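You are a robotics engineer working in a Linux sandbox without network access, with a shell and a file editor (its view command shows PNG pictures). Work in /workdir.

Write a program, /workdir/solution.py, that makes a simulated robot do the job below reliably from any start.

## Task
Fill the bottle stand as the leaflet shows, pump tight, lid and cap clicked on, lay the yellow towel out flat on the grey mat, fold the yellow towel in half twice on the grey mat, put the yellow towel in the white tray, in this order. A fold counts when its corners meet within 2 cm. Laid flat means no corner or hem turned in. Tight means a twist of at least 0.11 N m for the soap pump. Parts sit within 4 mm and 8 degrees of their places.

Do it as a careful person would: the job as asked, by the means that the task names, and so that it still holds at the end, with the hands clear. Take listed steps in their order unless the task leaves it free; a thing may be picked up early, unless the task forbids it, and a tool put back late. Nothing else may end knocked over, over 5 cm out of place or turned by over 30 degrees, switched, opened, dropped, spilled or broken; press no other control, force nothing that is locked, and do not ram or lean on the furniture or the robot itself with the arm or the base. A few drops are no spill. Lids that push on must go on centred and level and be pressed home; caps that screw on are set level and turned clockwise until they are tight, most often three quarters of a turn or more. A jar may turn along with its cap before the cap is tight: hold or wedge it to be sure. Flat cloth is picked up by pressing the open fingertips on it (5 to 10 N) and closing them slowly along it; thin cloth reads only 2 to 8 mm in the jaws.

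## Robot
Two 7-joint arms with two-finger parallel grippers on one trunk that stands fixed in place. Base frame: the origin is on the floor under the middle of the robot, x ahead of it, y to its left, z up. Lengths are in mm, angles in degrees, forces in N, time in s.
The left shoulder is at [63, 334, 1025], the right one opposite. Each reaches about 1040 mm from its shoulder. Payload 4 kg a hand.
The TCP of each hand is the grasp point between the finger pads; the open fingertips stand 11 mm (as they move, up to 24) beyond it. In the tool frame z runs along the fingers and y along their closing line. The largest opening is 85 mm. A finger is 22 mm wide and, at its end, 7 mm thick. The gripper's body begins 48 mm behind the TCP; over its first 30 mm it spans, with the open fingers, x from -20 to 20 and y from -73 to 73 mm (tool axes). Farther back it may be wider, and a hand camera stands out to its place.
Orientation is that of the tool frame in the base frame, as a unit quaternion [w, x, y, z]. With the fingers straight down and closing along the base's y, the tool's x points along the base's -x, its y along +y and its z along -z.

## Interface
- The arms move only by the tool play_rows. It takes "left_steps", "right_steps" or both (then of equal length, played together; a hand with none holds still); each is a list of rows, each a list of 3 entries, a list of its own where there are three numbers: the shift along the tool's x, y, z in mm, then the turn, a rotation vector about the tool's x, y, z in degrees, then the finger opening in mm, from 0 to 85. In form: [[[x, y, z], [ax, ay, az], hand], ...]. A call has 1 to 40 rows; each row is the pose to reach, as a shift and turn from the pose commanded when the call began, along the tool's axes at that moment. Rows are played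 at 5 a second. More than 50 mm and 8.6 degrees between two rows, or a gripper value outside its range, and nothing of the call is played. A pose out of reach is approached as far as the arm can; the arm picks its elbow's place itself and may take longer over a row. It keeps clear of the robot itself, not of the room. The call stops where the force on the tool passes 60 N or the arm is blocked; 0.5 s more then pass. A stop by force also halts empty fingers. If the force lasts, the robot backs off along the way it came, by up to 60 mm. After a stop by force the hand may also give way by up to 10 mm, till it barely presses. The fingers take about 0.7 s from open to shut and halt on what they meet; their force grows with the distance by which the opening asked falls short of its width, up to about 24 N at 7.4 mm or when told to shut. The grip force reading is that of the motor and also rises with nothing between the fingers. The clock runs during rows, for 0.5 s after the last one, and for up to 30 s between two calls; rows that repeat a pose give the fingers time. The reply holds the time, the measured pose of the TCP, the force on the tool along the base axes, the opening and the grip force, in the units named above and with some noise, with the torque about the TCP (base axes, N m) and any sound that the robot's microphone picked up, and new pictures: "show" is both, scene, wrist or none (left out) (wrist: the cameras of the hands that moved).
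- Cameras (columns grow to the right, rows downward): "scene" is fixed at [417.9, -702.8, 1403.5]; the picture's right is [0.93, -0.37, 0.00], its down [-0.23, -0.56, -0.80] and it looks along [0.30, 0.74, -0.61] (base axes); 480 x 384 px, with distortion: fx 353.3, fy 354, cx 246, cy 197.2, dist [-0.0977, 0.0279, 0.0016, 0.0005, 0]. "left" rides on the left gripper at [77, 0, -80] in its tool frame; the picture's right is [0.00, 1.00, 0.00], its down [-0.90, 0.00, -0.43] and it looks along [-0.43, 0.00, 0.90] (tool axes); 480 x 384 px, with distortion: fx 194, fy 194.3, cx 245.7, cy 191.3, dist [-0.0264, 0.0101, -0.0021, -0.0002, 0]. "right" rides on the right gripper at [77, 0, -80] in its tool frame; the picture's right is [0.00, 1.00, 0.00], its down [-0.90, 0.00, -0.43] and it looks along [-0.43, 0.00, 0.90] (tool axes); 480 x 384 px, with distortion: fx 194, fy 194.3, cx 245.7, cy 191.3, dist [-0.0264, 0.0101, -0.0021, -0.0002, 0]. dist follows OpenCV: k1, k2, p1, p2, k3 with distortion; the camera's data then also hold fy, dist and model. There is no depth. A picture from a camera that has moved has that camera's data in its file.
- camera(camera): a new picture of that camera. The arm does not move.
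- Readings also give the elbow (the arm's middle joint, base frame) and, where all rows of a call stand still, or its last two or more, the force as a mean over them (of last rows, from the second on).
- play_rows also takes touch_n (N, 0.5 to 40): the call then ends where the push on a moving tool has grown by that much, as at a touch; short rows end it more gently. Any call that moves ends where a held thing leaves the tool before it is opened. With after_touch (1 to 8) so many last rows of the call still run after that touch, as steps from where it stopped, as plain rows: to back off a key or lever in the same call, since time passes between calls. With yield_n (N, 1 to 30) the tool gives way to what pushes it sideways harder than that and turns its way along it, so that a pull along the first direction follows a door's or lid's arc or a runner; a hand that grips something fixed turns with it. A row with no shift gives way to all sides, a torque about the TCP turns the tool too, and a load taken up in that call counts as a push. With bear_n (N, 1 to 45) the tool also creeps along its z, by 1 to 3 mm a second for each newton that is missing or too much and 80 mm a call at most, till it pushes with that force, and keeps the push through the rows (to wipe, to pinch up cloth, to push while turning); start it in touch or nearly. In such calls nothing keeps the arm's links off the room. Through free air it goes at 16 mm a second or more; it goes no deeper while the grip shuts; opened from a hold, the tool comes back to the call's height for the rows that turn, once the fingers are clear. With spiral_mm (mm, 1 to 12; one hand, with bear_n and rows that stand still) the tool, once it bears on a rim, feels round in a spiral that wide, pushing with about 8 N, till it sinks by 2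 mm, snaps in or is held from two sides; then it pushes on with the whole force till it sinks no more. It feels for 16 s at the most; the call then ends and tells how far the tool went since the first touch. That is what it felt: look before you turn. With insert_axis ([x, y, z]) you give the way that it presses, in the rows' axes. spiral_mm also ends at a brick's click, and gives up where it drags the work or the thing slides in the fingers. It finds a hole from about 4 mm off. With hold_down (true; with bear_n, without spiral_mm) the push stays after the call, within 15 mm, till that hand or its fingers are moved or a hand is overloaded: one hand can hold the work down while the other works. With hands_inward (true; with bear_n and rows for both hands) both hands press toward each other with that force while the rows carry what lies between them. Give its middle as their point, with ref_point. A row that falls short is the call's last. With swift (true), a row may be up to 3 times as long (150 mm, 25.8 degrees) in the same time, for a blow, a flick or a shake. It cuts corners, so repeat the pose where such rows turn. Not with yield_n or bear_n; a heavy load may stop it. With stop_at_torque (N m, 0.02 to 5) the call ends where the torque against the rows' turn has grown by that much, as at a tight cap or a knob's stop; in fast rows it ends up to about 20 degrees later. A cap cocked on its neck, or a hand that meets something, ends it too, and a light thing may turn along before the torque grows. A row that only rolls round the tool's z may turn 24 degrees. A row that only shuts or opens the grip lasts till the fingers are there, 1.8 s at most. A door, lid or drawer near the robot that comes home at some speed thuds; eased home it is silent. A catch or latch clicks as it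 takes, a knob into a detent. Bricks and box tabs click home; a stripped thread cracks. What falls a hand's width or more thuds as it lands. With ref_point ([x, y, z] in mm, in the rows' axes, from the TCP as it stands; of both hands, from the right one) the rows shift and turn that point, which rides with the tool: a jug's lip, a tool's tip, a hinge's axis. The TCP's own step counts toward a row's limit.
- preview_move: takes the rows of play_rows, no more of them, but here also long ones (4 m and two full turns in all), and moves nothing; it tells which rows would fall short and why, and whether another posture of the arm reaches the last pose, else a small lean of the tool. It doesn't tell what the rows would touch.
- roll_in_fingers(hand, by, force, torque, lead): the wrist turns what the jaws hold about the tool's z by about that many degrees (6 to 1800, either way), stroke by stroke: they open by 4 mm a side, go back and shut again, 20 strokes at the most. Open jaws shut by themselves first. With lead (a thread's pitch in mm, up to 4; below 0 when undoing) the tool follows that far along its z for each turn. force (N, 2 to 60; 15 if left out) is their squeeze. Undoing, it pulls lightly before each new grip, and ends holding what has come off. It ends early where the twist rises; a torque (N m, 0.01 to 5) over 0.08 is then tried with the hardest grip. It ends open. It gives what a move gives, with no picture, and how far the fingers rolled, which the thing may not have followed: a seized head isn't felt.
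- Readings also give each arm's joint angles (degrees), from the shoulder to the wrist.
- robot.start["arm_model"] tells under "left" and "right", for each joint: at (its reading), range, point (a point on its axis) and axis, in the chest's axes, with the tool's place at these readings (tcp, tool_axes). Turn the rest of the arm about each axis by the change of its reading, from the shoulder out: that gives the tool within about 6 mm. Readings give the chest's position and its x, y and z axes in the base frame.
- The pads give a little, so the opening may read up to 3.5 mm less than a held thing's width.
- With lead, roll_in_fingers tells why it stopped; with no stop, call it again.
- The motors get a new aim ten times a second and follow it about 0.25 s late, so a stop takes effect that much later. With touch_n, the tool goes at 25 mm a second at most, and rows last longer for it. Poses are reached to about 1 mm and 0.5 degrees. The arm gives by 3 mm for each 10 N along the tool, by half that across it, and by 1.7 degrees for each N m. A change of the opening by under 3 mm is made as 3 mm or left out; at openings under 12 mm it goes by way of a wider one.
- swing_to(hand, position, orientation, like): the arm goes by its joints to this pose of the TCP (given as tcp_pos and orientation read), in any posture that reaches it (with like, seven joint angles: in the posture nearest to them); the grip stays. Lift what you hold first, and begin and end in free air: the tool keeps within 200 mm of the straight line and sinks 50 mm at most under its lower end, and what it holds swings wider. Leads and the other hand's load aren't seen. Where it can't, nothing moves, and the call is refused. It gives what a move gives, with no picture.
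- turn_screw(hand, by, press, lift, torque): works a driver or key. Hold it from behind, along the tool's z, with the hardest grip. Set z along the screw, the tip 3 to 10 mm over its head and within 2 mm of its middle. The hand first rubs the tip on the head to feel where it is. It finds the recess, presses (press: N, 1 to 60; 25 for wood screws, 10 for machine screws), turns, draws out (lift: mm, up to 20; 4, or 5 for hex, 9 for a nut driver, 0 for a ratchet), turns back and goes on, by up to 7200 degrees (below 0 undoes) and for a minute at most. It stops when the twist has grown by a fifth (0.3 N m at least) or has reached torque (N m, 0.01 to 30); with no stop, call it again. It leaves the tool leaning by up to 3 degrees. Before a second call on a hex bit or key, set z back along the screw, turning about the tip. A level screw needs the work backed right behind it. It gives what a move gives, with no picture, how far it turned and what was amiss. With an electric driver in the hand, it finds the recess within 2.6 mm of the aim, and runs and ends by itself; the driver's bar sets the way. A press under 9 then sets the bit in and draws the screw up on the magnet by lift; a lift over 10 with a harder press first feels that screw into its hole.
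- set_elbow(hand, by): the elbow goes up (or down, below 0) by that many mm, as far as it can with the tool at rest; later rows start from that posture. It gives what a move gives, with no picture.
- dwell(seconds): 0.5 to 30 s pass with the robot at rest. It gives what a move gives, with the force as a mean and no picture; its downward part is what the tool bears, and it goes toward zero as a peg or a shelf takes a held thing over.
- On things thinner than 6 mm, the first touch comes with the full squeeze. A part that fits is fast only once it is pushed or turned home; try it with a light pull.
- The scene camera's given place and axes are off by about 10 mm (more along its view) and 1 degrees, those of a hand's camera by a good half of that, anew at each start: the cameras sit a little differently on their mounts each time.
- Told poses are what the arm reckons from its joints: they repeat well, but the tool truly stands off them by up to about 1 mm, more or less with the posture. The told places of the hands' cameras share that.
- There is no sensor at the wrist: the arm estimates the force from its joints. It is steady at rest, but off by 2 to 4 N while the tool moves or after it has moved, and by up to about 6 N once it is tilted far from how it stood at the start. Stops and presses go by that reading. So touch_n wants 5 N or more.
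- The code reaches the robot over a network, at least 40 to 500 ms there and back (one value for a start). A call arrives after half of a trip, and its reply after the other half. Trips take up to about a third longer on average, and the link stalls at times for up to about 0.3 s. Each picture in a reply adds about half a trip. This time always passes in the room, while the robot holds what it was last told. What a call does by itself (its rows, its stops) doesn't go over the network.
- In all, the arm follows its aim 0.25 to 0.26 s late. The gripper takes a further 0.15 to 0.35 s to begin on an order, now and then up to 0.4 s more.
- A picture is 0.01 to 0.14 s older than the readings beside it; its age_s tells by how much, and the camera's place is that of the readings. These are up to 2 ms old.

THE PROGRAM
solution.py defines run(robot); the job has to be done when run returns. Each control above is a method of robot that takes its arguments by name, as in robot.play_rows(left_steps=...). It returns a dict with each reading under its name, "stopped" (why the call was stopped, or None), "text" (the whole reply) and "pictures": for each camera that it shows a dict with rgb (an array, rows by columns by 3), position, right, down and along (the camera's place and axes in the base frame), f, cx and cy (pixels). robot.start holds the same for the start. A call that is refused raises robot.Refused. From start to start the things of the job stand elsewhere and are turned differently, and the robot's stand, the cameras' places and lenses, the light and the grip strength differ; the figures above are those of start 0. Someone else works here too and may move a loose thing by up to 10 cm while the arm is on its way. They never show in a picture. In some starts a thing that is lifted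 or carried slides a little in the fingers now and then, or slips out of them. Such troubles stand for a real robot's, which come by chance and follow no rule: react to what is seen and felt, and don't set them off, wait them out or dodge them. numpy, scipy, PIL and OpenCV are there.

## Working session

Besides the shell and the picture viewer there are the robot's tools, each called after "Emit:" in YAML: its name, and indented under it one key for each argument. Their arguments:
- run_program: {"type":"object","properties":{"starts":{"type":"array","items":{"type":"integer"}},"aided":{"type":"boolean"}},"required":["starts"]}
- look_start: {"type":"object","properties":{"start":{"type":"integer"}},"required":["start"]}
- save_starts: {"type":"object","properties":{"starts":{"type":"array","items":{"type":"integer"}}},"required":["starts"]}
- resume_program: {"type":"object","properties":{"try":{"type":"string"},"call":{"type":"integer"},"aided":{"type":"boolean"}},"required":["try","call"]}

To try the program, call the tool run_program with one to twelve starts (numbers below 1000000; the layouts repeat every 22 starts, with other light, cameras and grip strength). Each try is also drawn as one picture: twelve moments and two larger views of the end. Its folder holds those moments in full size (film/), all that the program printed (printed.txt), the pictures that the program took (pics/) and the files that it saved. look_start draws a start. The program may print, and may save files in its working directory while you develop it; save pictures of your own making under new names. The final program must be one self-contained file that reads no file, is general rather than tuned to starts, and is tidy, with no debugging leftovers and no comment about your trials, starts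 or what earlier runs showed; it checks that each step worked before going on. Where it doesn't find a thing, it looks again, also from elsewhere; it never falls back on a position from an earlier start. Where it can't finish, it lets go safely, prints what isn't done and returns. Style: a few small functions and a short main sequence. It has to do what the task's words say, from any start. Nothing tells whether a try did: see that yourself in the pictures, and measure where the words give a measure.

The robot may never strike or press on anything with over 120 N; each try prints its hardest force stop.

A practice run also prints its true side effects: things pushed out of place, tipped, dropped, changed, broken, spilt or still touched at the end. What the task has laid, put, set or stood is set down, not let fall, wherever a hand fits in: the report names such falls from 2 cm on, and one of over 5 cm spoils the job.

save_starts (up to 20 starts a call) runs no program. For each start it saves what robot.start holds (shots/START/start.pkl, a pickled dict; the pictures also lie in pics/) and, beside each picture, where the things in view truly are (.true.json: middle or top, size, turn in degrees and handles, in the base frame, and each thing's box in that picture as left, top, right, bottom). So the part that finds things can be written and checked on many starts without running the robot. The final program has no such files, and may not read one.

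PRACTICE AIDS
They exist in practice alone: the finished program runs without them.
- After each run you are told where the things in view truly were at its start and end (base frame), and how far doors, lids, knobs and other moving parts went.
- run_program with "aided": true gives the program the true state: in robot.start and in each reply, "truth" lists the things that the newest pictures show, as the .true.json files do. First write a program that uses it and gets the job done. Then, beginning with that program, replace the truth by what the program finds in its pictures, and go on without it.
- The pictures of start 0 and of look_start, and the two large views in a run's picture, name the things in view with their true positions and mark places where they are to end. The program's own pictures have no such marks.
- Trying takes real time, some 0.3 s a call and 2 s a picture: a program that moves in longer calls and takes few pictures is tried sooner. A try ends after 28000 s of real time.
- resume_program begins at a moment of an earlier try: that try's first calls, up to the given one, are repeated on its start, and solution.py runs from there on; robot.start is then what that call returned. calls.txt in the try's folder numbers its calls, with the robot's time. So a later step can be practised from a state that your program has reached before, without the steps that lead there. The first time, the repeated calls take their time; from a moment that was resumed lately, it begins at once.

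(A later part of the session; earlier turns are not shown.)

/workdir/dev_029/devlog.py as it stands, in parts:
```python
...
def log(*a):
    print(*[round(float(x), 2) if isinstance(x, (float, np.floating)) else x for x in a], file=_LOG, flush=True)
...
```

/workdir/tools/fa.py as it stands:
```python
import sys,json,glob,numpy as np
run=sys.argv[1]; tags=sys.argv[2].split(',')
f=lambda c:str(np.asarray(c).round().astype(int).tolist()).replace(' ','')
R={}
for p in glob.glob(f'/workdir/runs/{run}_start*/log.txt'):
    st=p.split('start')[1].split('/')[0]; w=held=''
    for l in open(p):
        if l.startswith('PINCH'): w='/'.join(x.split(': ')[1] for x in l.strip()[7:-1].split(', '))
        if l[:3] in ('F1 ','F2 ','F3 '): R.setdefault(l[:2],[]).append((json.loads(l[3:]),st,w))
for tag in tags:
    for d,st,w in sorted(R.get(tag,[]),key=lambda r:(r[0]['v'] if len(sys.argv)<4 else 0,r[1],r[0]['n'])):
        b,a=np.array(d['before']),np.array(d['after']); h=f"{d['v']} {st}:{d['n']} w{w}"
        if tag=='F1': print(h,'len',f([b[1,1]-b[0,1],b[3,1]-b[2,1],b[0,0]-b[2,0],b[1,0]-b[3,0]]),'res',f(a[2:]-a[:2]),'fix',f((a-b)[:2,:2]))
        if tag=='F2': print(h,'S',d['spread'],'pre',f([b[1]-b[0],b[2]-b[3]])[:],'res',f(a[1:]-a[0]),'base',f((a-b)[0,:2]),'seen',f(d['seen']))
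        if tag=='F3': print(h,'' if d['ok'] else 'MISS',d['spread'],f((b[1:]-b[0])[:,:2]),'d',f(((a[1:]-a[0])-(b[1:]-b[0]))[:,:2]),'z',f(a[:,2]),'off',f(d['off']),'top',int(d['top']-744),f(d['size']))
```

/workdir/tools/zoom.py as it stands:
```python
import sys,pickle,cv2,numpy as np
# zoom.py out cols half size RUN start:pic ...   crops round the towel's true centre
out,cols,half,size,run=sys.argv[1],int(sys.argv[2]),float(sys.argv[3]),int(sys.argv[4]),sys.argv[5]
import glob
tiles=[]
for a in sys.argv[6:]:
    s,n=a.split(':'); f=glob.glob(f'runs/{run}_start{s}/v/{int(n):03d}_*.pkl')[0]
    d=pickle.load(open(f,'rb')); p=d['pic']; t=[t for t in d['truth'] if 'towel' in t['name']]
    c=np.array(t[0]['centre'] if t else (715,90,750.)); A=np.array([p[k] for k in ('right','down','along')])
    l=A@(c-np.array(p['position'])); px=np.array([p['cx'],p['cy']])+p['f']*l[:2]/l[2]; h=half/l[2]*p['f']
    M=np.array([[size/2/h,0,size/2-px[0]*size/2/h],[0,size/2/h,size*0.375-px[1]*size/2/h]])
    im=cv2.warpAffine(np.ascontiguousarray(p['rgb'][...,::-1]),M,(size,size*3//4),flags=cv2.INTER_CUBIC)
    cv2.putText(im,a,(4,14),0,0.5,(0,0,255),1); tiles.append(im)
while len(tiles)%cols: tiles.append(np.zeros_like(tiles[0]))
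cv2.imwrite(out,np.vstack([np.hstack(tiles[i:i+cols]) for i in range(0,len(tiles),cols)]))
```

View /workdir/viz/a.png

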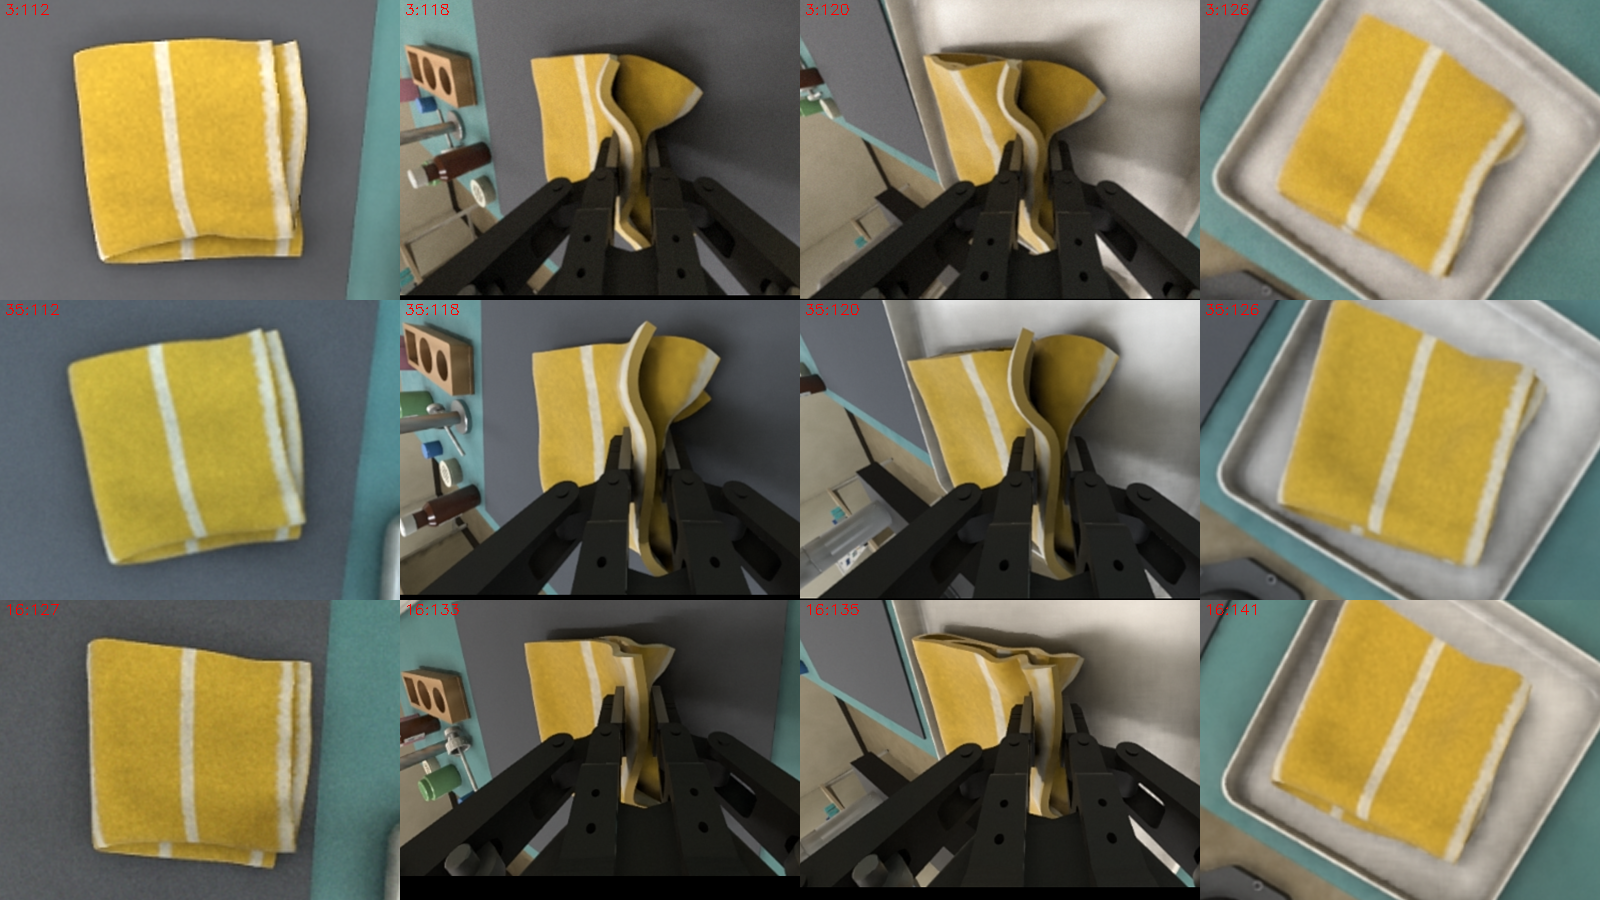

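```bash
cd /workdir; ls runs/030_start13/v | tail -9 | tr '\n' ' '; python3 tools/zoom.py viz/a.png 3 130 500 030 13:96 13:102 13:106 13:112 16:153 54:100 21:101 21:105 13:127
```

```text
104_right.pkl 106_right.pkl 110_left.pkl 112_left.pkl 118_right.pkl 120_right.pkl 122_right.pkl 125_right.pkl 127_right.pkl 
```

View /workdir/viz/a.png

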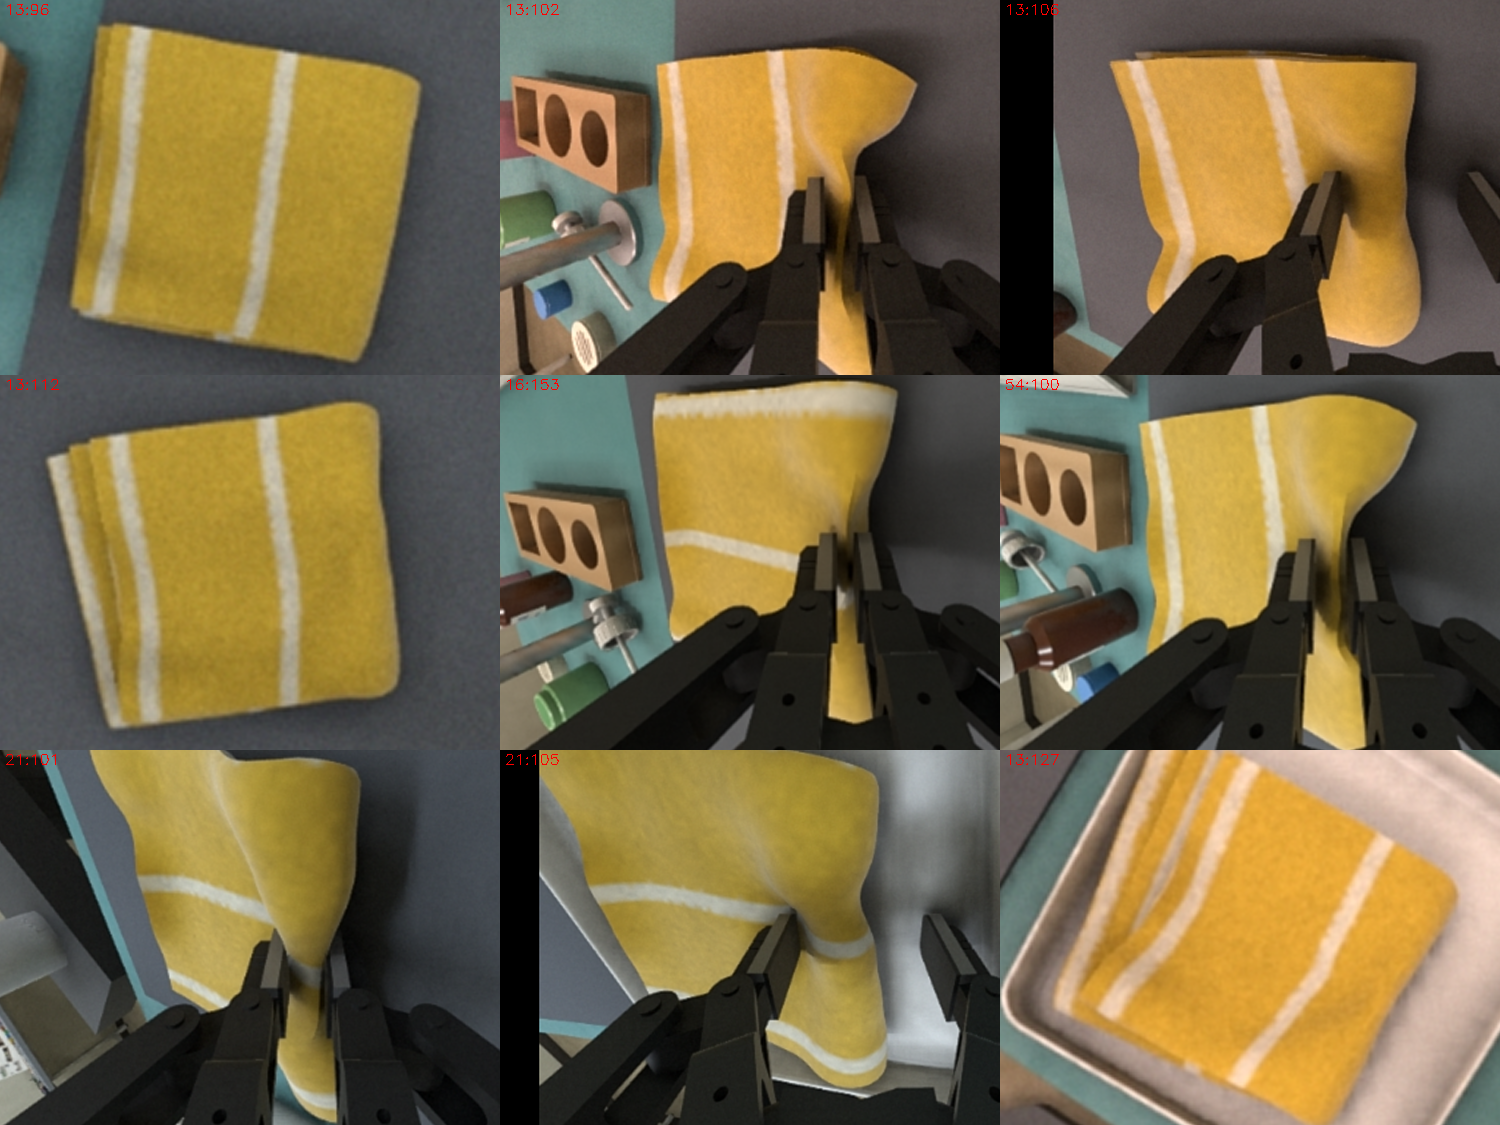

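```bash
cd /workdir; for x in 12 13 14 15 16; do echo == x$x; grep -v '^$' dev/x$x.py | grep -i -E "lift|LIFTS|dict\(" | cut -c1-330; done; grep -n -A32 "def lifts" dev_027/m_towel.py | cut -c1-220; grep -n -A22 "def lifts" dev_025/m_towel.py | cut -c1-220
```

```text
== x12
V1 = dict(A=dict(end1=16, open1=24, mode1='retreat'), B=dict(end1=16, open1=44, mode1='up'), C=dict(end1=3, open1=50, mode1='pinned'), D=dict(end1=26, open1=30, mode1='retreat'))
V2 = dict(A=dict(end2=20, open2=28, mode2='retreat', lean2=7, along2=70), B=dict(end2=28, open2=44, mode2='up', lean2=11, along2=50),
          C=dict(end2=8, open2=54, mode2='pinned', lean2=11, along2=50), D=dict(end2=26, open2=34, mode2='retreat', lean2=9, along2=45))
BASE = dict(lift='spine', high=1, d3=38, lean3=0, force3=8, least3=5, mode3='up', drag3=15)
LIFTS = {k: {**BASE, **v} for k, v in dict(hang={}, wipe=dict(drag3=50), drag=dict(high=0), deep=dict(d3=50, lean3=8, drag3=50), pin=dict(mode3='pinned', high=0, d3=30),
                                           edge=dict(lift='edge', d3=38, least3=6), corner=dict(lift='corner')).items()}
== x13
V1 = dict(A=dict(open1=24, mode1='retreat', k1=4), B=dict(open1=44, mode1='up', k1=0))
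V2 = dict(A=dict(end2=22, open2=30, mode2='retreat', lean2=9, along2=50, k2=-8, keep=0), B=dict(end2=24, open2=44, mode2='up', lean2=12, along2=35, k2=-10, keep=1))
LIFTS = dict(a=(20, 20, 45, 85), b=(32, 32, 45, 85), c=(42, 42, 45, 70), d=(20, 20, 135, 85), e=(36, 36, 135, 85), f=(45, 25, 0, 70), g=(25, 45, 90, 70))
def next_lift(move):
    return name + mode[0], dict(zip(('px', 'py', 'phi', 'open3'), LIFTS[name]), mode3=mode)
== x14
V1 = dict(A=dict(shear=8, skew1=3), B=dict(shear=11, skew1=5))
V2 = dict(A=dict(end2=22, open2=30, mode2='retreat', lean2=9, force2=12, along2=72, k2=-8, apex2=100),
          B=dict(end2=24, open2=44, mode2='up', lean2=14, force2=8, along2=72, k2=-12, apex2=100),
          C=dict(end2=22, open2=30, mode2='retreat', lean2=14, force2=12, along2=62, k2=-8, apex2=128))
LIFTS = dict(c=(42, 42, 45, 70), C=(50, 50, 45, 85), k=(36, 36, 45, 58), f=(48, 28, 0, 70), F=(58, 40, 0, 85))
def next_lift(r, move):
    return f'{name}{back}{sweep}{hard}', dict(zip(('px', 'py', 'phi', 'open3'), LIFTS[name]), back=14 * back, sweep3=int(sweep), force3=(9, 18)[hard], spread3=(6, 14)[hard])
== x15
V1 = dict(A=dict(lag=0), B=dict(lag=0.5))
V2 = dict(P=dict(d2=56, w2=44, end2=32, open2=30, mode2='retreat', along2=64, k2=-4),
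          Q=dict(d2=66, w2=50, end2=26, open2=34, mode2='retreat', along2=64, k2=-4),
          R=dict(d2=54, w2=44, end2=30, open2=50, mode2='up', along2=64, k2=0))
LIFTS = dict(C=(50, 50, 45, 85), D=(58, 58, 45, 85))
def next_lift(r, move):
    return f'{name}{back}{sweep}', dict(zip(('px', 'py', 'phi', 'open3'), LIFTS[name]), back=14 * back, sweep3=sweep, force3=12, spread3=8)
== x16
V2 = dict(V=dict(w2=44, slant2=0, k2=8, end2=26, open2=50, mode2='retreat', drag2=25),
          W=dict(w2=58, slant2=0, k2=8, end2=26, open2=70, mode2='up', drag2=25),
          T=dict(w2=44, slant2=35, k2=5, end2=18, open2=26, mode2='retreat', drag2=25))
LIFTS = dict(C=(50, 50, 45, 85), D=(58, 58, 45, 85))
def next_lift(r, move):
    return f'{name}{back}', dict(zip(('px', 'py', 'phi', 'open3'), LIFTS[name]), back=14 * back, sweep3=0, force3=12, spread3=8)
441:    def lifts(self, quarter, tray):
442-        """Plans that take the folded towel near its own corners and lay it in the tray."""
443-        to_spine, to_crease = level(quarter[3] - quarter[0]), level(quarter[1] - quarter[0])
444-        point, closing = quarter[0] + K['px'] * to_spine + K['py'] * to_crease, np.array([to_spine, to_crease]).T @ toward(K['phi'])[:2]
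445-        pinches = [(hand, pinch_at(hand, point, heading(closing) + side, K['open3'], K['sweep3'] * (K['open3'] / 2 - 7) * closing))
446-                   for hand, side in product(self.rig.hands, (90, -90))]
447-        for (hand, pinch), azimuth in product(pinches, range(0, 360, 90)):
448-            point = pinch.point + pinch.sweep
449-            inward, length, twist = level(quarter[2] - point), norm(quarter[2] - point), wrap(heading(tray.R[:, 0]) + azimuth - heading(to_spine))
450-            end = at_height(tray.p, self.top + 10) + turn(twist * UP) @ (point - quarter.mean(0))
451-            down = descent(end, turn(twist * UP) @ inward, length, K['drag3'], K['back'])
452-            lifted, top = point + 0.6 * length * inward + (length + 60) * UP, at_height(down[0], self.top + length + 60)
453-            steps = [(point + 15 * inward + 60 * UP, 0), (lifted, 0), *((lifted + (top - lifted) * s, s) for s in (0.25, 0.5, 0.75, 1, 1, 1)), *((p, 1) for p in down)]
454-            yield abs(twist), {hand: (pinch, held_way(hand, [(p, heading(pinch.axes[:, 0]) + share * twist) for p, share in steps]))}
455-
456-    def best_lift(self, quarter, tray):
457-        return max(((self.rate(plan) - twist / 500, plan) for twist, plan in self.lifts(quarter, tray)), key=itemgetter(0))
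458-
459-    def find_tray(self):
460-        for target in (self.mat.at(-80, -350 * self.side), self.mat.at(80, -420 * self.side), self.mat.at(-80, -520 * self.side)):
461-            views = self.views(target)
462-            if find(self.tray, views, frame(target, 0).grid(400, 6.0), [(R, self.top - MAT_THICKNESS) for R, _ in self.tray.rests(0)], [],
463-                    [10, 10, 0.01, 0.01, 0.01, 5], (10, 4, 2)) > 0.3:
464-                self.walls.p, self.walls.R = self.tray.p, self.tray.R
465-                return self.tray
466-        raise Trouble("the white tray is not to be seen")
467-
468-    def put_away(self, quarter, tray):
469-        """Lays the folded towel in the tray; gives the corners that should now bound it."""
470-        hand, = self.best_lift(quarter, tray)[1]
471-        self.stow(self.rig.other(hand))
472-        quarter = np.array([self.close_corner(hand, quarter[0], 14), *quarter[1:]])
473-        worth, plan = self.best_lift(quarter, tray)
437:    def lifts(self, quarter, tray):
438-        """Plans that take the folded towel near its own corners and lay it in the tray."""
439-        to_spine, to_crease = level(quarter[3] - quarter[0]), level(quarter[1] - quarter[0])
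440-        point, closing = quarter[0] + K['px'] * to_spine + K['py'] * to_crease, np.array([to_spine, to_crease]).T @ toward(K['phi'])[:2]
441-        pinches = [(hand, pinch_at(hand, point, heading(closing) + side, K['open3'], K['sweep3'] * (K['open3'] / 2 - 7) * closing))
442-                   for hand, side in product(self.rig.hands, (90, -90))]
443-        for (hand, pinch), azimuth in product(pinches, range(0, 360, 90)):
444-            point = pinch.point + pinch.sweep
445-            inward, length, twist = level(quarter[2] - point), norm(quarter[2] - point), wrap(heading(tray.R[:, 0]) + azimuth - heading(to_spine))
446-            end = at_height(tray.p, self.top + 10) + turn(twist * UP) @ (point - quarter.mean(0))
447-            down = descent(end, turn(twist * UP) @ inward, length, K['drag3'], K['back'])
448-            lifted, top = point + 0.6 * length * inward + (length + 60) * UP, at_height(down[0], self.top + length + 60)
449-            steps = [(point + 15 * inward + 60 * UP, 0), (lifted, 0), *((lifted + (top - lifted) * s, s) for s in (0.25, 0.5, 0.75, 1, 1, 1)), *((p, 1) for p in down)]
450-            yield abs(twist), {hand: (pinch, held_way(hand, [(p, heading(pinch.axes[:, 0]) + share * twist) for p, share in steps]))}
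451-
452-    def best_lift(self, quarter, tray):
453-        return max(((self.rate(plan) - twist / 500, plan) for twist, plan in self.lifts(quarter, tray)), key=itemgetter(0))
454-
455-    def find_tray(self):
456-        for target in (self.mat.at(-80, -350 * self.side), self.mat.at(80, -420 * self.side), self.mat.at(-80, -520 * self.side)):
457-            views = self.views(target)
458-            if find(self.tray, views, frame(target, 0).grid(400, 6.0), [(R, self.top - MAT_THICKNESS) for R, _ in self.tray.rests(0)], [],
459-                    [10, 10, 0.01, 0.01, 0.01, 5], (10, 4, 2)) > 0.3:
```

```bash
cd /workdir; for r in 023 024 025 026 027; do echo == $r; python3 tools/fa.py $r F3 2>&1 | cut -c1-125; done
```

```text
== 023
== 024
== 025
C000 10:364 w17.6 MISS [37, 37] [[-24,-6],[-37,7],[-21,27]] d [[4,-9],[0,-14],[-8,-10]] z [5,12,8,23] off [63,309] top 43 [14
C000 18:164 w17.6  [27, 26] [[5,-15],[3,-13],[5,12]] d [[0,2],[0,1],[-2,2]] z [3,9,14,19] off [-7,-7] top 35 [146,163,144,152
C010 13:356 w21.3  [40, 79] [[15,14],[29,28],[19,31]] d [[14,34],[13,40],[11,36]] z [2,3,3,10] off [-12,-14] top 36 [159,165,
C101 10:133 w17.6  [33, 29] [[12,0],[21,-10],[-4,14]] d [[-2,2],[-13,0],[-8,-3]] z [3,12,17,20] off [0,11] top 37 [161,148,15
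C110 8:150 w20.4  [21, 23] [[-2,2],[10,-16],[-5,-13]] d [[3,1],[1,-2],[9,1]] z [4,10,19,20] off [-9,-20] top 42 [145,155,147,
F000 13:153 w15.7  [36, 38] [[11,-2],[-13,1],[-25,3]] d [[27,9],[31,8],[43,2]] z [3,5,13,21] off [-1,3] top 46 [103,125,117,1
F011 7:306 w17.7  [28, 38] [[-9,5],[-13,7],[-28,0]] d [[-4,13],[-6,17],[-5,18]] z [7,6,12,18] off [2,-4] top 35 [136,133,151,
F101 10:172 w18.0  [40, 124] [[0,1],[-8,-14],[-40,3]] d [[62,-13],[132,28],[132,25]] z [3,2,6,6] off [7,5] top 52 [135,145,13
F101 16:135 w17.8  [18, 44] [[8,0],[-1,10],[-9,-6]] d [[23,-13],[44,1],[53,7]] z [7,3,5,23] off [4,4] top 53 [96,146,125,121]
F101 8:187 w20.0  [25, 25] [[7,1],[6,-24],[1,-18]] d [[2,1],[8,3],[0,13]] z [3,10,17,15] off [-3,0] top 40 [133,139,127,129]
c000 13:170 w17.3  [38, 127] [[38,7],[18,9],[18,5]] d [[-10,6],[72,81],[70,84]] z [3,2,3,9] off [-5,9] top 48 [122,144,154,16
c010 18:119 w12.0  [14, 24] [[13,2],[14,-1],[1,3]] d [[-4,-22],[-7,-17],[6,1]] z [3,5,11,11] off [-2,-8] top 41 [126,128,148,
c011 0:342 w10.8 MISS [32, 113] [[10,2],[32,0],[24,-17]] d [[62,46],[68,55],[68,55]] z [3,3,3,10] off [-7,-26] top 49 [193,15
c100 10:341 w12.8  [34, 36] [[7,-14],[-22,3],[-24,-6]] d [[-18,-9],[-7,-25],[11,1]] z [6,10,8,19] off [0,-2] top 46 [125,136,
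c110 7:323 w12.5  [38, 118] [[-13,18],[-19,24],[-33,18]] d [[108,53],[107,45],[108,40]] z [2,5,11,15] off [-9,-5] top 36 [154
f010 13:339 w15.7  [29, 40] [[4,15],[10,27],[-5,27]] d [[11,-1],[19,1],[24,4]] z [2,3,3,9] off [-2,-11] top 36 [149,146,147,1
f100 10:358 w17.6  [36, 37] [[-11,-23],[-29,-22],[-13,-5]] d [[-13,17],[-8,29],[-8,32]] z [5,12,8,23] off [12,-6] top 43 [142
f101 18:146 w15.6 MISS [24, 27] [[9,-20],[7,-18],[7,4]] d [[-4,5],[-4,5],[-2,8]] z [3,9,14,19] off [-3,-5] top 44 [137,156,15
f101 8:133 w17.6  [26, 21] [[3,3],[3,-15],[-10,-20]] d [[-5,-1],[7,-1],[5,7]] z [4,10,17,20] off [0,7] top 51 [128,118,121,12
f110 10:116 w12.3  [34, 33] [[10,-1],[11,-9],[-16,13]] d [[2,1],[10,-1],[12,1]] z [3,9,12,23] off [7,-14] top 36 [145,121,144
k000 18:186 w12.8  [26, 40] [[5,-13],[3,-12],[3,14]] d [[-22,-7],[-19,-11],[-5,1]] z [4,7,14,7] off [0,2] top 40 [130,137,137
k010 8:165 w8.8 MISS [23, 25] [[1,3],[11,-18],[4,-12]] d [[6,-2],[-5,-6],[-3,-6]] z [3,11,15,17] off [56,329] top 41 [145,150
k101 10:155 w10.3  [29, 40] [[10,2],[8,-10],[-12,11]] d [[-10,-1],[-16,-4],[-28,-8]] z [5,12,15,13] off [15,-2] top 42 [127,1
k101 7:284 w8.1 MISS [32, 28] [[-3,12],[-15,17],[-32,8]] d [[-6,-7],[2,-10],[4,-8]] z [6,9,14,36] off [212,426] top 41 [158,1
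== 026
C01 21:115 w15.6  [37, 87] [[16,-6],[36,-7],[32,-7]] d [[45,32],[48,31],[48,32]] z [4,3,5,11] off [-4,-13] top 33 [138,145,15
D01 5:149 w13.7  [21, 95] [[8,1],[19,10],[6,9]] d [[49,-23],[42,-29],[86,15]] z [3,6,2,3] off [-24,16] top 50 [154,158,153,10
== 027
C0 21:106 w16.0  [47, 41] [[20,-9],[37,-21],[31,-36]] d [[1,5],[-1,5],[6,18]] z [4,6,4,14] off [-4,6] top 32 [146,144,145,151
C0 25:117 w15.7  [37, 46] [[34,-15],[12,-14],[14,-16]] d [[0,-17],[0,-13],[10,-8]] z [3,3,12,23] off [11,-5] top 39 [136,134,
C1 21:147 w16.8  [37, 34] [[18,-2],[33,-18],[31,-15]] d [[0,10],[0,12],[3,12]] z [3,9,7,18] off [-9,10] top 30 [152,136,127,1
C1 35:117 w18.4  [32, 49] [[10,1],[12,2],[-11,24]] d [[6,33],[7,37],[1,24]] z [3,3,10,3] off [-10,-6] top 38 [137,133,143,145
C1 8:135 w16.8  [31, 30] [[28,-9],[31,-7],[30,-8]] d [[-1,3],[-1,3],[-1,4]] z [3,6,16,22] off [-3,-5] top 33 [145,151,145,152
D0 10:116 w13.2  [23, 113] [[13,2],[17,6],[-5,14]] d [[-16,-26],[44,63],[43,55]] z [2,9,3,17] off [-22,14] top 42 [162,147,15
D0 21:122 w16.4  [41, 37] [[21,-4],[36,-16],[37,-18]] d [[-3,2],[-3,-2],[-6,3]] z [4,10,8,20] off [1,-6] top 31 [159,171,144,
D0 25:134 w17.6  [46, 71] [[34,-32],[12,-27],[24,-24]] d [[37,39],[40,26],[38,30]] z [3,3,9,18] off [1,4] top 34 [171,172,182
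D0 32:118 w14.4  [46, 71] [[44,-14],[19,-5],[20,-3]] d [[26,1],[34,12],[42,16]] z [2,3,6,8] off [8,-2] top 42 [111,137,143,13
D1 16:134 w11.9  [26, 129] [[15,-8],[25,-10],[9,7]] d [[66,13],[75,93],[74,78]] z [3,14,3,9] off [-17,3] top 46 [133,110,144,
D1 54:118 w18.2  [48, 60] [[46,-16],[29,-20],[29,-23]] d [[11,-4],[10,-3],[12,4]] z [3,4,13,22] off [8,-7] top 35 [144,133,14
D1 8:152 w17.6  [30, 33] [[27,-6],[30,-4],[29,-4]] d [[1,19],[0,19],[1,20]] z [3,3,13,19] off [8,8] top 31 [156,157,147,154]
```

```bash
cd /workdir; for s in 3 10 16 25 32 18 8; do echo == $s; grep -E "^(SHUT|PINCH|PLAN|TROUBLE|F1|F2|SEEN|FLAT)" runs/030_start$s/log.txt | sed -e 's/^\(F[12]\) .*/\1/' -e 's/^SEEN \([0-9]*\) \([0-9.]*\) \([0-9.]*\).*/SEEN \1 \2 \3/' -e 's/^PLAN \(lay\|drag\) \([^ ]*\) \([^ ]*\) \(\[\[[^(]*\).*/\1 \2 \4/' -e 's/^PLAN fold [^ ]* /fold /' -e 's/^TROUBLE the fingers//' -e '/^SHUT/d' -e '/^FLAT/d' -e "s/PINCH {'[a-z]*'://" -e "s/, 'right'://" -e "s/, 'left'://" -e 's/\.0\b//g'| tr '\n' '|' | sed 's/PLAN tray.*//' | cut -c1-1500; echo; done
```

```text
== 3
SEEN 39 0.4 0.41|drag 1.07 [[791, -120]] [| 3.8}|SEEN 51 0.97 0.98|fold 3.73 [('left', 94, 0, 0, 6), ('right', 91, 0, 0, 16)]| 3.8 3.8}|SEEN 77 0.52 0.51|F1|fold 93.69 [('left', -1, 29, 30, 31)]| 3.8}| missed a layer of the towel|SEEN 94 0.51 0.51|fold 93.79 [('left', -1, 29, 30, 31)]| 8}|SEEN 112 0.27 0.27|F2|

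== 10
SEEN 39 0.37 0.37|drag 1.1 [[784, -94]] [| 4}|SEEN 51 0.97 1.00|fold 5.55 [('left', 96, 0, 0, 6), ('right', 95, 0, 0, 20)]| 4.4 4.8}|SEEN 76 0.51 0.50|F1|fold 95.46 [('left', 0, 33, 30, 35)]| 6.4}| missed a layer of the towel|SEEN 93 0.51 0.50|fold 95.62 [('left', 0, 33, 30, 35)]| 5.9}| missed a layer of the towel|SEEN 110 0.51 0.50|fold 95.62 [('left', 0, 33, 30, 35)]| 6.4}| missed a layer of the towel|SEEN 127 0.51 0.50|SEEN 131 0.51 0.51|lay 2.38 [[860, -70], [830, 253]] [| 7.3 3.5}|SEEN 148 0.45 0.46|lay 1.94 [[711, 204], [702, -91]] [| 4.8 4.8}|SEEN 165 0.37 0.37|lay 2.31 [[667, -74], [660, 244]] [| 5.9 5.3}|SEEN 182 0.42 0.46|

== 16
SEEN 39 0.36 0.37|drag 1.11 [[751, -147]] [| 3.8}|SEEN 51 0.85 0.87|lay 2.41 [[548, -57], [839, -67]] [| 6.3 3.8}|SEEN 68 0.97 1.01|fold 1.61 [('left', 92, 0, 0, 8), ('right', 90, 0, 0, 18)]| 3.8 3.8}|SEEN 95 0.51 0.50|F1|fold 86.41 [('left', -7, 25, 30, 28)]| 5.6}| missed a layer of the towel|SEEN 112 0.51 0.51|fold 86.45 [('left', -7, 25, 30, 28)]| 6.6}| missed a layer of the towel|SEEN 129 0.51 0.50|fold 86.05 [('left', -8, 25, 30, 28)]| 8.4}|SEEN 147 0.26 0.26|F2|

== 25
SEEN 39 0.4 0.41|drag 1.14 [[792, -119]] [| 3.9}|SEEN 51 0.96 0.99|fold 2.92 [('left', 93, 0, 0, 6), ('right', 91, 0, 0, 18)]| 3.9 4.5}|SEEN 77 0.52 0.50|F1|fold 93.65 [('left', -1, 29, 30, 31)]| 6.7}| missed a layer of the towel|SEEN 94 0.51 0.50|fold 93.78 [('left', -1, 29, 30, 31)]| 6.4}| missed a layer of the towel|SEEN 111 0.52 0.50|fold 93.23 [('left', -1, 29, 30, 31)]| 5.6}| missed a layer of the towel|SEEN 128 0.52 0.50|SEEN 132 0.52 0.52|lay 2.34 [[847, -70], [827, 257]] [| 3.6 3.9}|SEEN 149 0.98 1.01|fold -0.15 [('left', 90, 0, 0, 18), ('right', 91, 0, 0, 20)]| 3.9 4.8}|SEEN 175 0.51 0.52|F1|fold 90.87 [('right', -1, 18, 30, 51)]| 7.3}|SEEN 195 0.28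 0.27|F2|

== 32
SEEN 39 0.37 0.37|drag 1.02 [[786, -92]] [| 4}|SEEN 51 0.97 1.00|fold 4.66 [('left', 95, 0, 0, 4), ('right', 94, 0, 0, 18)]| 4 4.4}|SEEN 76 0.51 0.52|F1|fold 96.99 [('left', 2, 33, 30, 35)]| 2.9}| missed a layer of the towel|SEEN 95 0.51 0.52|fold 97.43 [('left', 2, 33, 30, 35)]| 6.5}| missed a layer of the towel|SEEN 112 0.51 0.52|fold 96.99 [('left', 2, 33, 30, 35)]| 3.2}| missed a layer of the towel|SEEN 131 0.52 0.52|SEEN 135 0.52 0.53|lay 2.32 [[877, -63], [834, 256]] [| 3.6 3.6}|SEEN 152 0.98 1.00|lay 2.54 [[596, 219], [604, -98]] [| 4 4}|SEEN 169 0.99 1.03|fold 5.48 [('left', 95, 0, 0, 8), ('right', 93, 0, 0, 22)]| 4.4 2.5}|SEEN 195 0.51 0.51|F1|fold 94.18 [('left', -1, 33, 30, 35)]| 6.5}| missed a layer of the towel|SEEN 212 0.51 0.52|fold 94.66 [('right', 2, 18, 30, 50)]| 6.8}|SEEN 232 0.27 0.26|F2|

== 18
SEEN 25 0.41 0.43|drag 1.13 [[414, -687]] [| 3.6}|SEEN 36 0.95 0.97|lay 2.4 [[291, -494], [485, -712]] [| 3.6 4.3}|SEEN 53 0.98 1.01|lay 2 [[319, -524], [502, -702]] [| 4 4.3}|TROUBLE a move stopped: stopped in row 15 (left hand): the held thing left the tool; the commanded pose is now the measured one|SEEN 73 0.36 0.36|lay 1.68 [[593, -388], [514, -585]] [| 6.5 7.2}|SEEN 90 0.97 1.00|fold -138.68 [('left', -49, 16, 0, 33), ('right', -51, 0, 0, 0)]| 5.5 5.5}|SEEN 116 0.51 0.50|F1|fold 132.88 [('right', -137, 8, 30, 0)]| 7.2}|SEEN 136 0.27 0.25|F2|

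== 8
SEEN 39 0.35 0.37|drag 0.87 [[807, -168]] [| 4.3}|SEEN 51 0.72 0.75|lay 2.1 [[580, -10], [820, -30]] [| 9.2 4.8}|SEEN 68 0.91 0.93|lay 2.38 [[839, -18], [816, 283]] [| 0 2.4}| missed the towel|SEEN 82 0.93 0.96|lay 2.09 [[537, 193], [536, -47]] [| 6 4.3}|SEEN 99 0.96 0.99|lay 1.96 [[872, 259], [612, 249]] [| 4.3 5.6}|SEEN 116 0.85 0.89|lay 2.02 [[817, -103], [829, 159]] [| 3.6 0}| missed the towel|SEEN 130 0.85 0.88|
```

```bash
cd /workdir; for r in 029 030; do for f in runs/${r}_start*/log.txt; do awk -v f=${f#runs/} '/^PLAN fold/ && !/\), \(/ {p=$0; on=1} on&&/^SHUT/{s=$2" "$3} on&&/^PINCH/{sub(/.*\[\(/,"",p); printf "%s %s shut %s w %s\n", substr(f,1,11), p, s, $3; on=0}' $f; done; done | tr -d "')]}" | column -c 200; python3 - <<'E'
import json,glob,numpy as np
for r in ('029','030'):
  for p in sorted(glob.glob(f'/workdir/runs/{r}_start*/log.txt')):
    for l in open(p):
        if l.startswith('F2 '):
            d=json.loads(l[3:]); b=np.array(d['before']); q=np.array(d['pinched']); c=np.array(d['carried']); a=np.array(d['after'])
            f=lambda c:str(np.asarray(c).astype(int).tolist()).replace(' ','')
            print(p[14:25],'b',f(b[2:]),'pinched',f(q[2:]),'carried',f(c[2:]),'after',f(a[2:]))
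E
```

```text
029_start10 b [[-305,1,20],[-307,1,6]] pinched [[-308,-9,24],[-311,-18,8]] carried [[-75,-12,76],[-83,-18,65]] after [[-3,10,14],[-19,9,21]]
029_start13 b [[-307,-1,18],[-309,-11,3]] pinched [[-300,-5,14],[-295,-23,5]] carried [[-71,-11,69],[-176,31,3]] after [[-10,2,16],[-172,32,3]]
029_start16 b [[-311,3,20],[-321,-1,5]] pinched [[-315,-5,24],[-318,-20,9]] carried [[-77,-15,72],[-82,-25,62]] after [[6,11,12],[-8,5,21]]
029_start18 b [[-305,0,20],[-312,0,5]] pinched [[-305,-4,29],[-310,-16,10]] carried [[-25,-6,54],[-76,-10,45]] after [[-1,-3,17],[-21,0,26]]
029_start21 b [[-292,1,10],[-289,3,3]] pinched [[-290,-13,25],[-286,-10,14]] carried [[-60,-6,50],[-68,-4,37]] after [[1,-2,17],[-18,0,22]]
029_start25 b [[-308,3,18],[-311,4,3]] pinched [[-312,-5,21],[-311,-14,3]] carried [[-71,-29,88],[-80,-35,76]] after [[-1,12,11],[-15,12,24]]
029_start3/ b [[-308,3,17],[-312,5,3]] pinched [[-307,-7,13],[-309,-16,3]] carried [[-77,-17,82],[-85,-18,76]] after [[1,11,15],[-19,13,25]]
029_start32 b [[-306,-3,23],[-309,-6,5]] pinched [[-300,-9,29],[-303,-21,18]] carried [[-81,-29,89],[-86,-36,77]] after [[-9,12,3],[-25,12,18]]
029_start35 b [[-303,6,19],[-308,5,4]] pinched [[-305,-4,25],[-309,-14,9]] carried [[-68,-10,78],[-80,-16,67]] after [[1,11,12],[-14,10,21]]
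029_start5/ b [[-310,1,14],[-318,-13,3]] pinched [[-307,-6,22],[-315,-25,3]] carried [[-58,-24,82],[-77,15,30]] after [[-3,1,32],[-75,16,21]]
029_start54 b [[-305,1,20],[-311,0,6]] pinched [[-308,-6,24],[-311,-15,15]] carried [[-79,-30,89],[-87,-32,78]] after [[0,19,5],[-18,19,15]]
029_start8/ b [[-288,1,18],[-299,-3,8]] pinched [[-287,-8,22],[-291,-21,14]] carried [[-47,-2,50],[-70,-14,50]] after [[-8,-1,16],[-19,-3,21]]
030_start13 b [[-315,-3,21],[-325,-7,3]] pinched [[-312,-1,34],[-328,-19,3]] carried [[-15,-1,38],[-75,-12,39]] after [[-5,-1,15],[-14,-3,22]]
030_start16 b [[-292,-1,19],[-302,-5,6]] pinched [[-291,-3,35],[-306,-16,7]] carried [[-24,-2,48],[-86,-24,46]] after [[-9,1,14],[-17,-3,21]]
030_start18 b [[-283,4,10],[-293,-3,3]] pinched [[-290,-3,33],[-299,-23,3]] carried [[-21,-4,54],[-86,-26,35]] after [[0,-3,15],[-15,-2,25]]
030_start21 b [[-294,13,13],[-313,8,3]] pinched [[-294,10,19],[-311,-5,3]] carried [[-15,4,35],[-85,-15,27]] after [[-7,4,14],[-3,2,22]]
030_start25 b [[-306,3,14],[-319,-22,3]] pinched [[-301,-8,21],[-285,-28,8]] carried [[-79,-31,83],[-70,-33,56]] after [[6,7,12],[-15,-14,29]]
030_start3/ b [[-314,0,16],[-321,-3,3]] pinched [[-316,-4,27],[-324,-14,3]] carried [[-57,-2,36],[-92,-24,48]] after [[-4,-6,19],[-28,4,24]]
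030_start32 b [[-313,3,10],[-324,-13,3]] pinched [[-299,0,39],[-308,-21,11]] carried [[-43,-24,89],[-72,-30,63]] after [[5,3,14],[-2,-5,24]]
030_start35 b [[-311,1,18],[-322,-4,3]] pinched [[-308,-5,26],[-322,-17,3]] carried [[-26,-5,46],[-38,-15,54]] after [[-8,-2,16],[-15,-7,22]]
030_start5/ b [[-314,3,15],[-326,-11,3]] pinched [[-313,3,25],[-323,-27,3]] carried [[-29,2,70],[-75,-22,41]] after [[3,11,11],[-8,-2,22]]
030_start54 b [[-311,0,19],[-321,1,3]] pinched [[-308,0,34],[-327,-9,3]] carried [[-16,-3,42],[-72,-7,38]] after [[0,-6,14],[-11,0,23]]bash: column: command not found
```

```bash
cd /workdir; for r in 029 030; do for f in runs/${r}_start*/log.txt; do awk -v f=${f#runs/} '/^PLAN fold/ && !/\), \(/ {p=$0; on=1} on&&/^SHUT/{s=$2} on&&/^PINCH/{sub(/.*\[\(/,"",p); printf "%s %s z%s w%s | ", substr(f,10,2), p, s, $3; on=0}' $f; done; echo; echo; done | tr -d "')]},"
```

```text
10 left 9 8 30 25 z4.67 w7.9 | 13 left 9 9 30 42 z4.79 w8.4 | 16 left 0 9 30 24 z4.95 w7.7 | 18 right 41 14 21 23 z5.79 w8.4 | 21 right 37 22 21 25 z9.33 w5.1 | 21 right 37 18 13 22 z8.89 w8.2 | 25 left 3 9 30 41 z4.87 w8.7 | 3/ left 4 8 30 40 z5.16 w7.7 | 32 left 9 8 30 40 z4.57 w7.6 | 35 left 6 8 30 24 z4.7 w8.0 | 5/ right 0 9 30 44 z8.23 w5.9 | 54 left 11 9 30 41 z5.4 w8.9 | 8/ left -9 29 30 47 z9.01 w8.0 | 

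10 left 0 33 30 35 z10.02 w6.4 | 10 left 0 33 30 35 z9.64 w5.9 | 10 left 0 33 30 35 z10.06 w6.4 | 13 left 2 33 30 35 z9.78 w6.8 | 16 left -7 25 30 28 z8.1 w5.6 | 16 left -7 25 30 28 z8.68 w6.6 | 16 left -8 25 30 28 z8.47 w8.4 | 18 right -137 8 30 0 z5.17 w7.2 | 21 right -141 8 30 0 z4.85 w7.0 | 25 left -1 29 30 31 z8.55 w6.7 | 25 left -1 29 30 31 z9.31 w6.4 | 25 left -1 29 30 31 z9.31 w5.6 | 25 right -1 18 30 51 z7.4 w7.3 | 3/ left -1 29 30 31 z8.96 w3.8 | 3/ left -1 29 30 31 z9.03 w8.0 | 32 left 2 33 30 35 z9.89 w2.9 | 32 left 2 33 30 35 z9.71 w6.5 | 32 left 2 33 30 35 z10.89 w3.2 | 32 left -1 33 30 35 z9.63 w6.5 | 32 right 2 18 30 50 z7.64 w6.8 | 35 left 0 33 30 35 z9.42 w6.8 | 5/ right 1 9 30 24 z5.57 w7.6 | 54 left 2 33 30 35 z9.31 w7.3 | 
```

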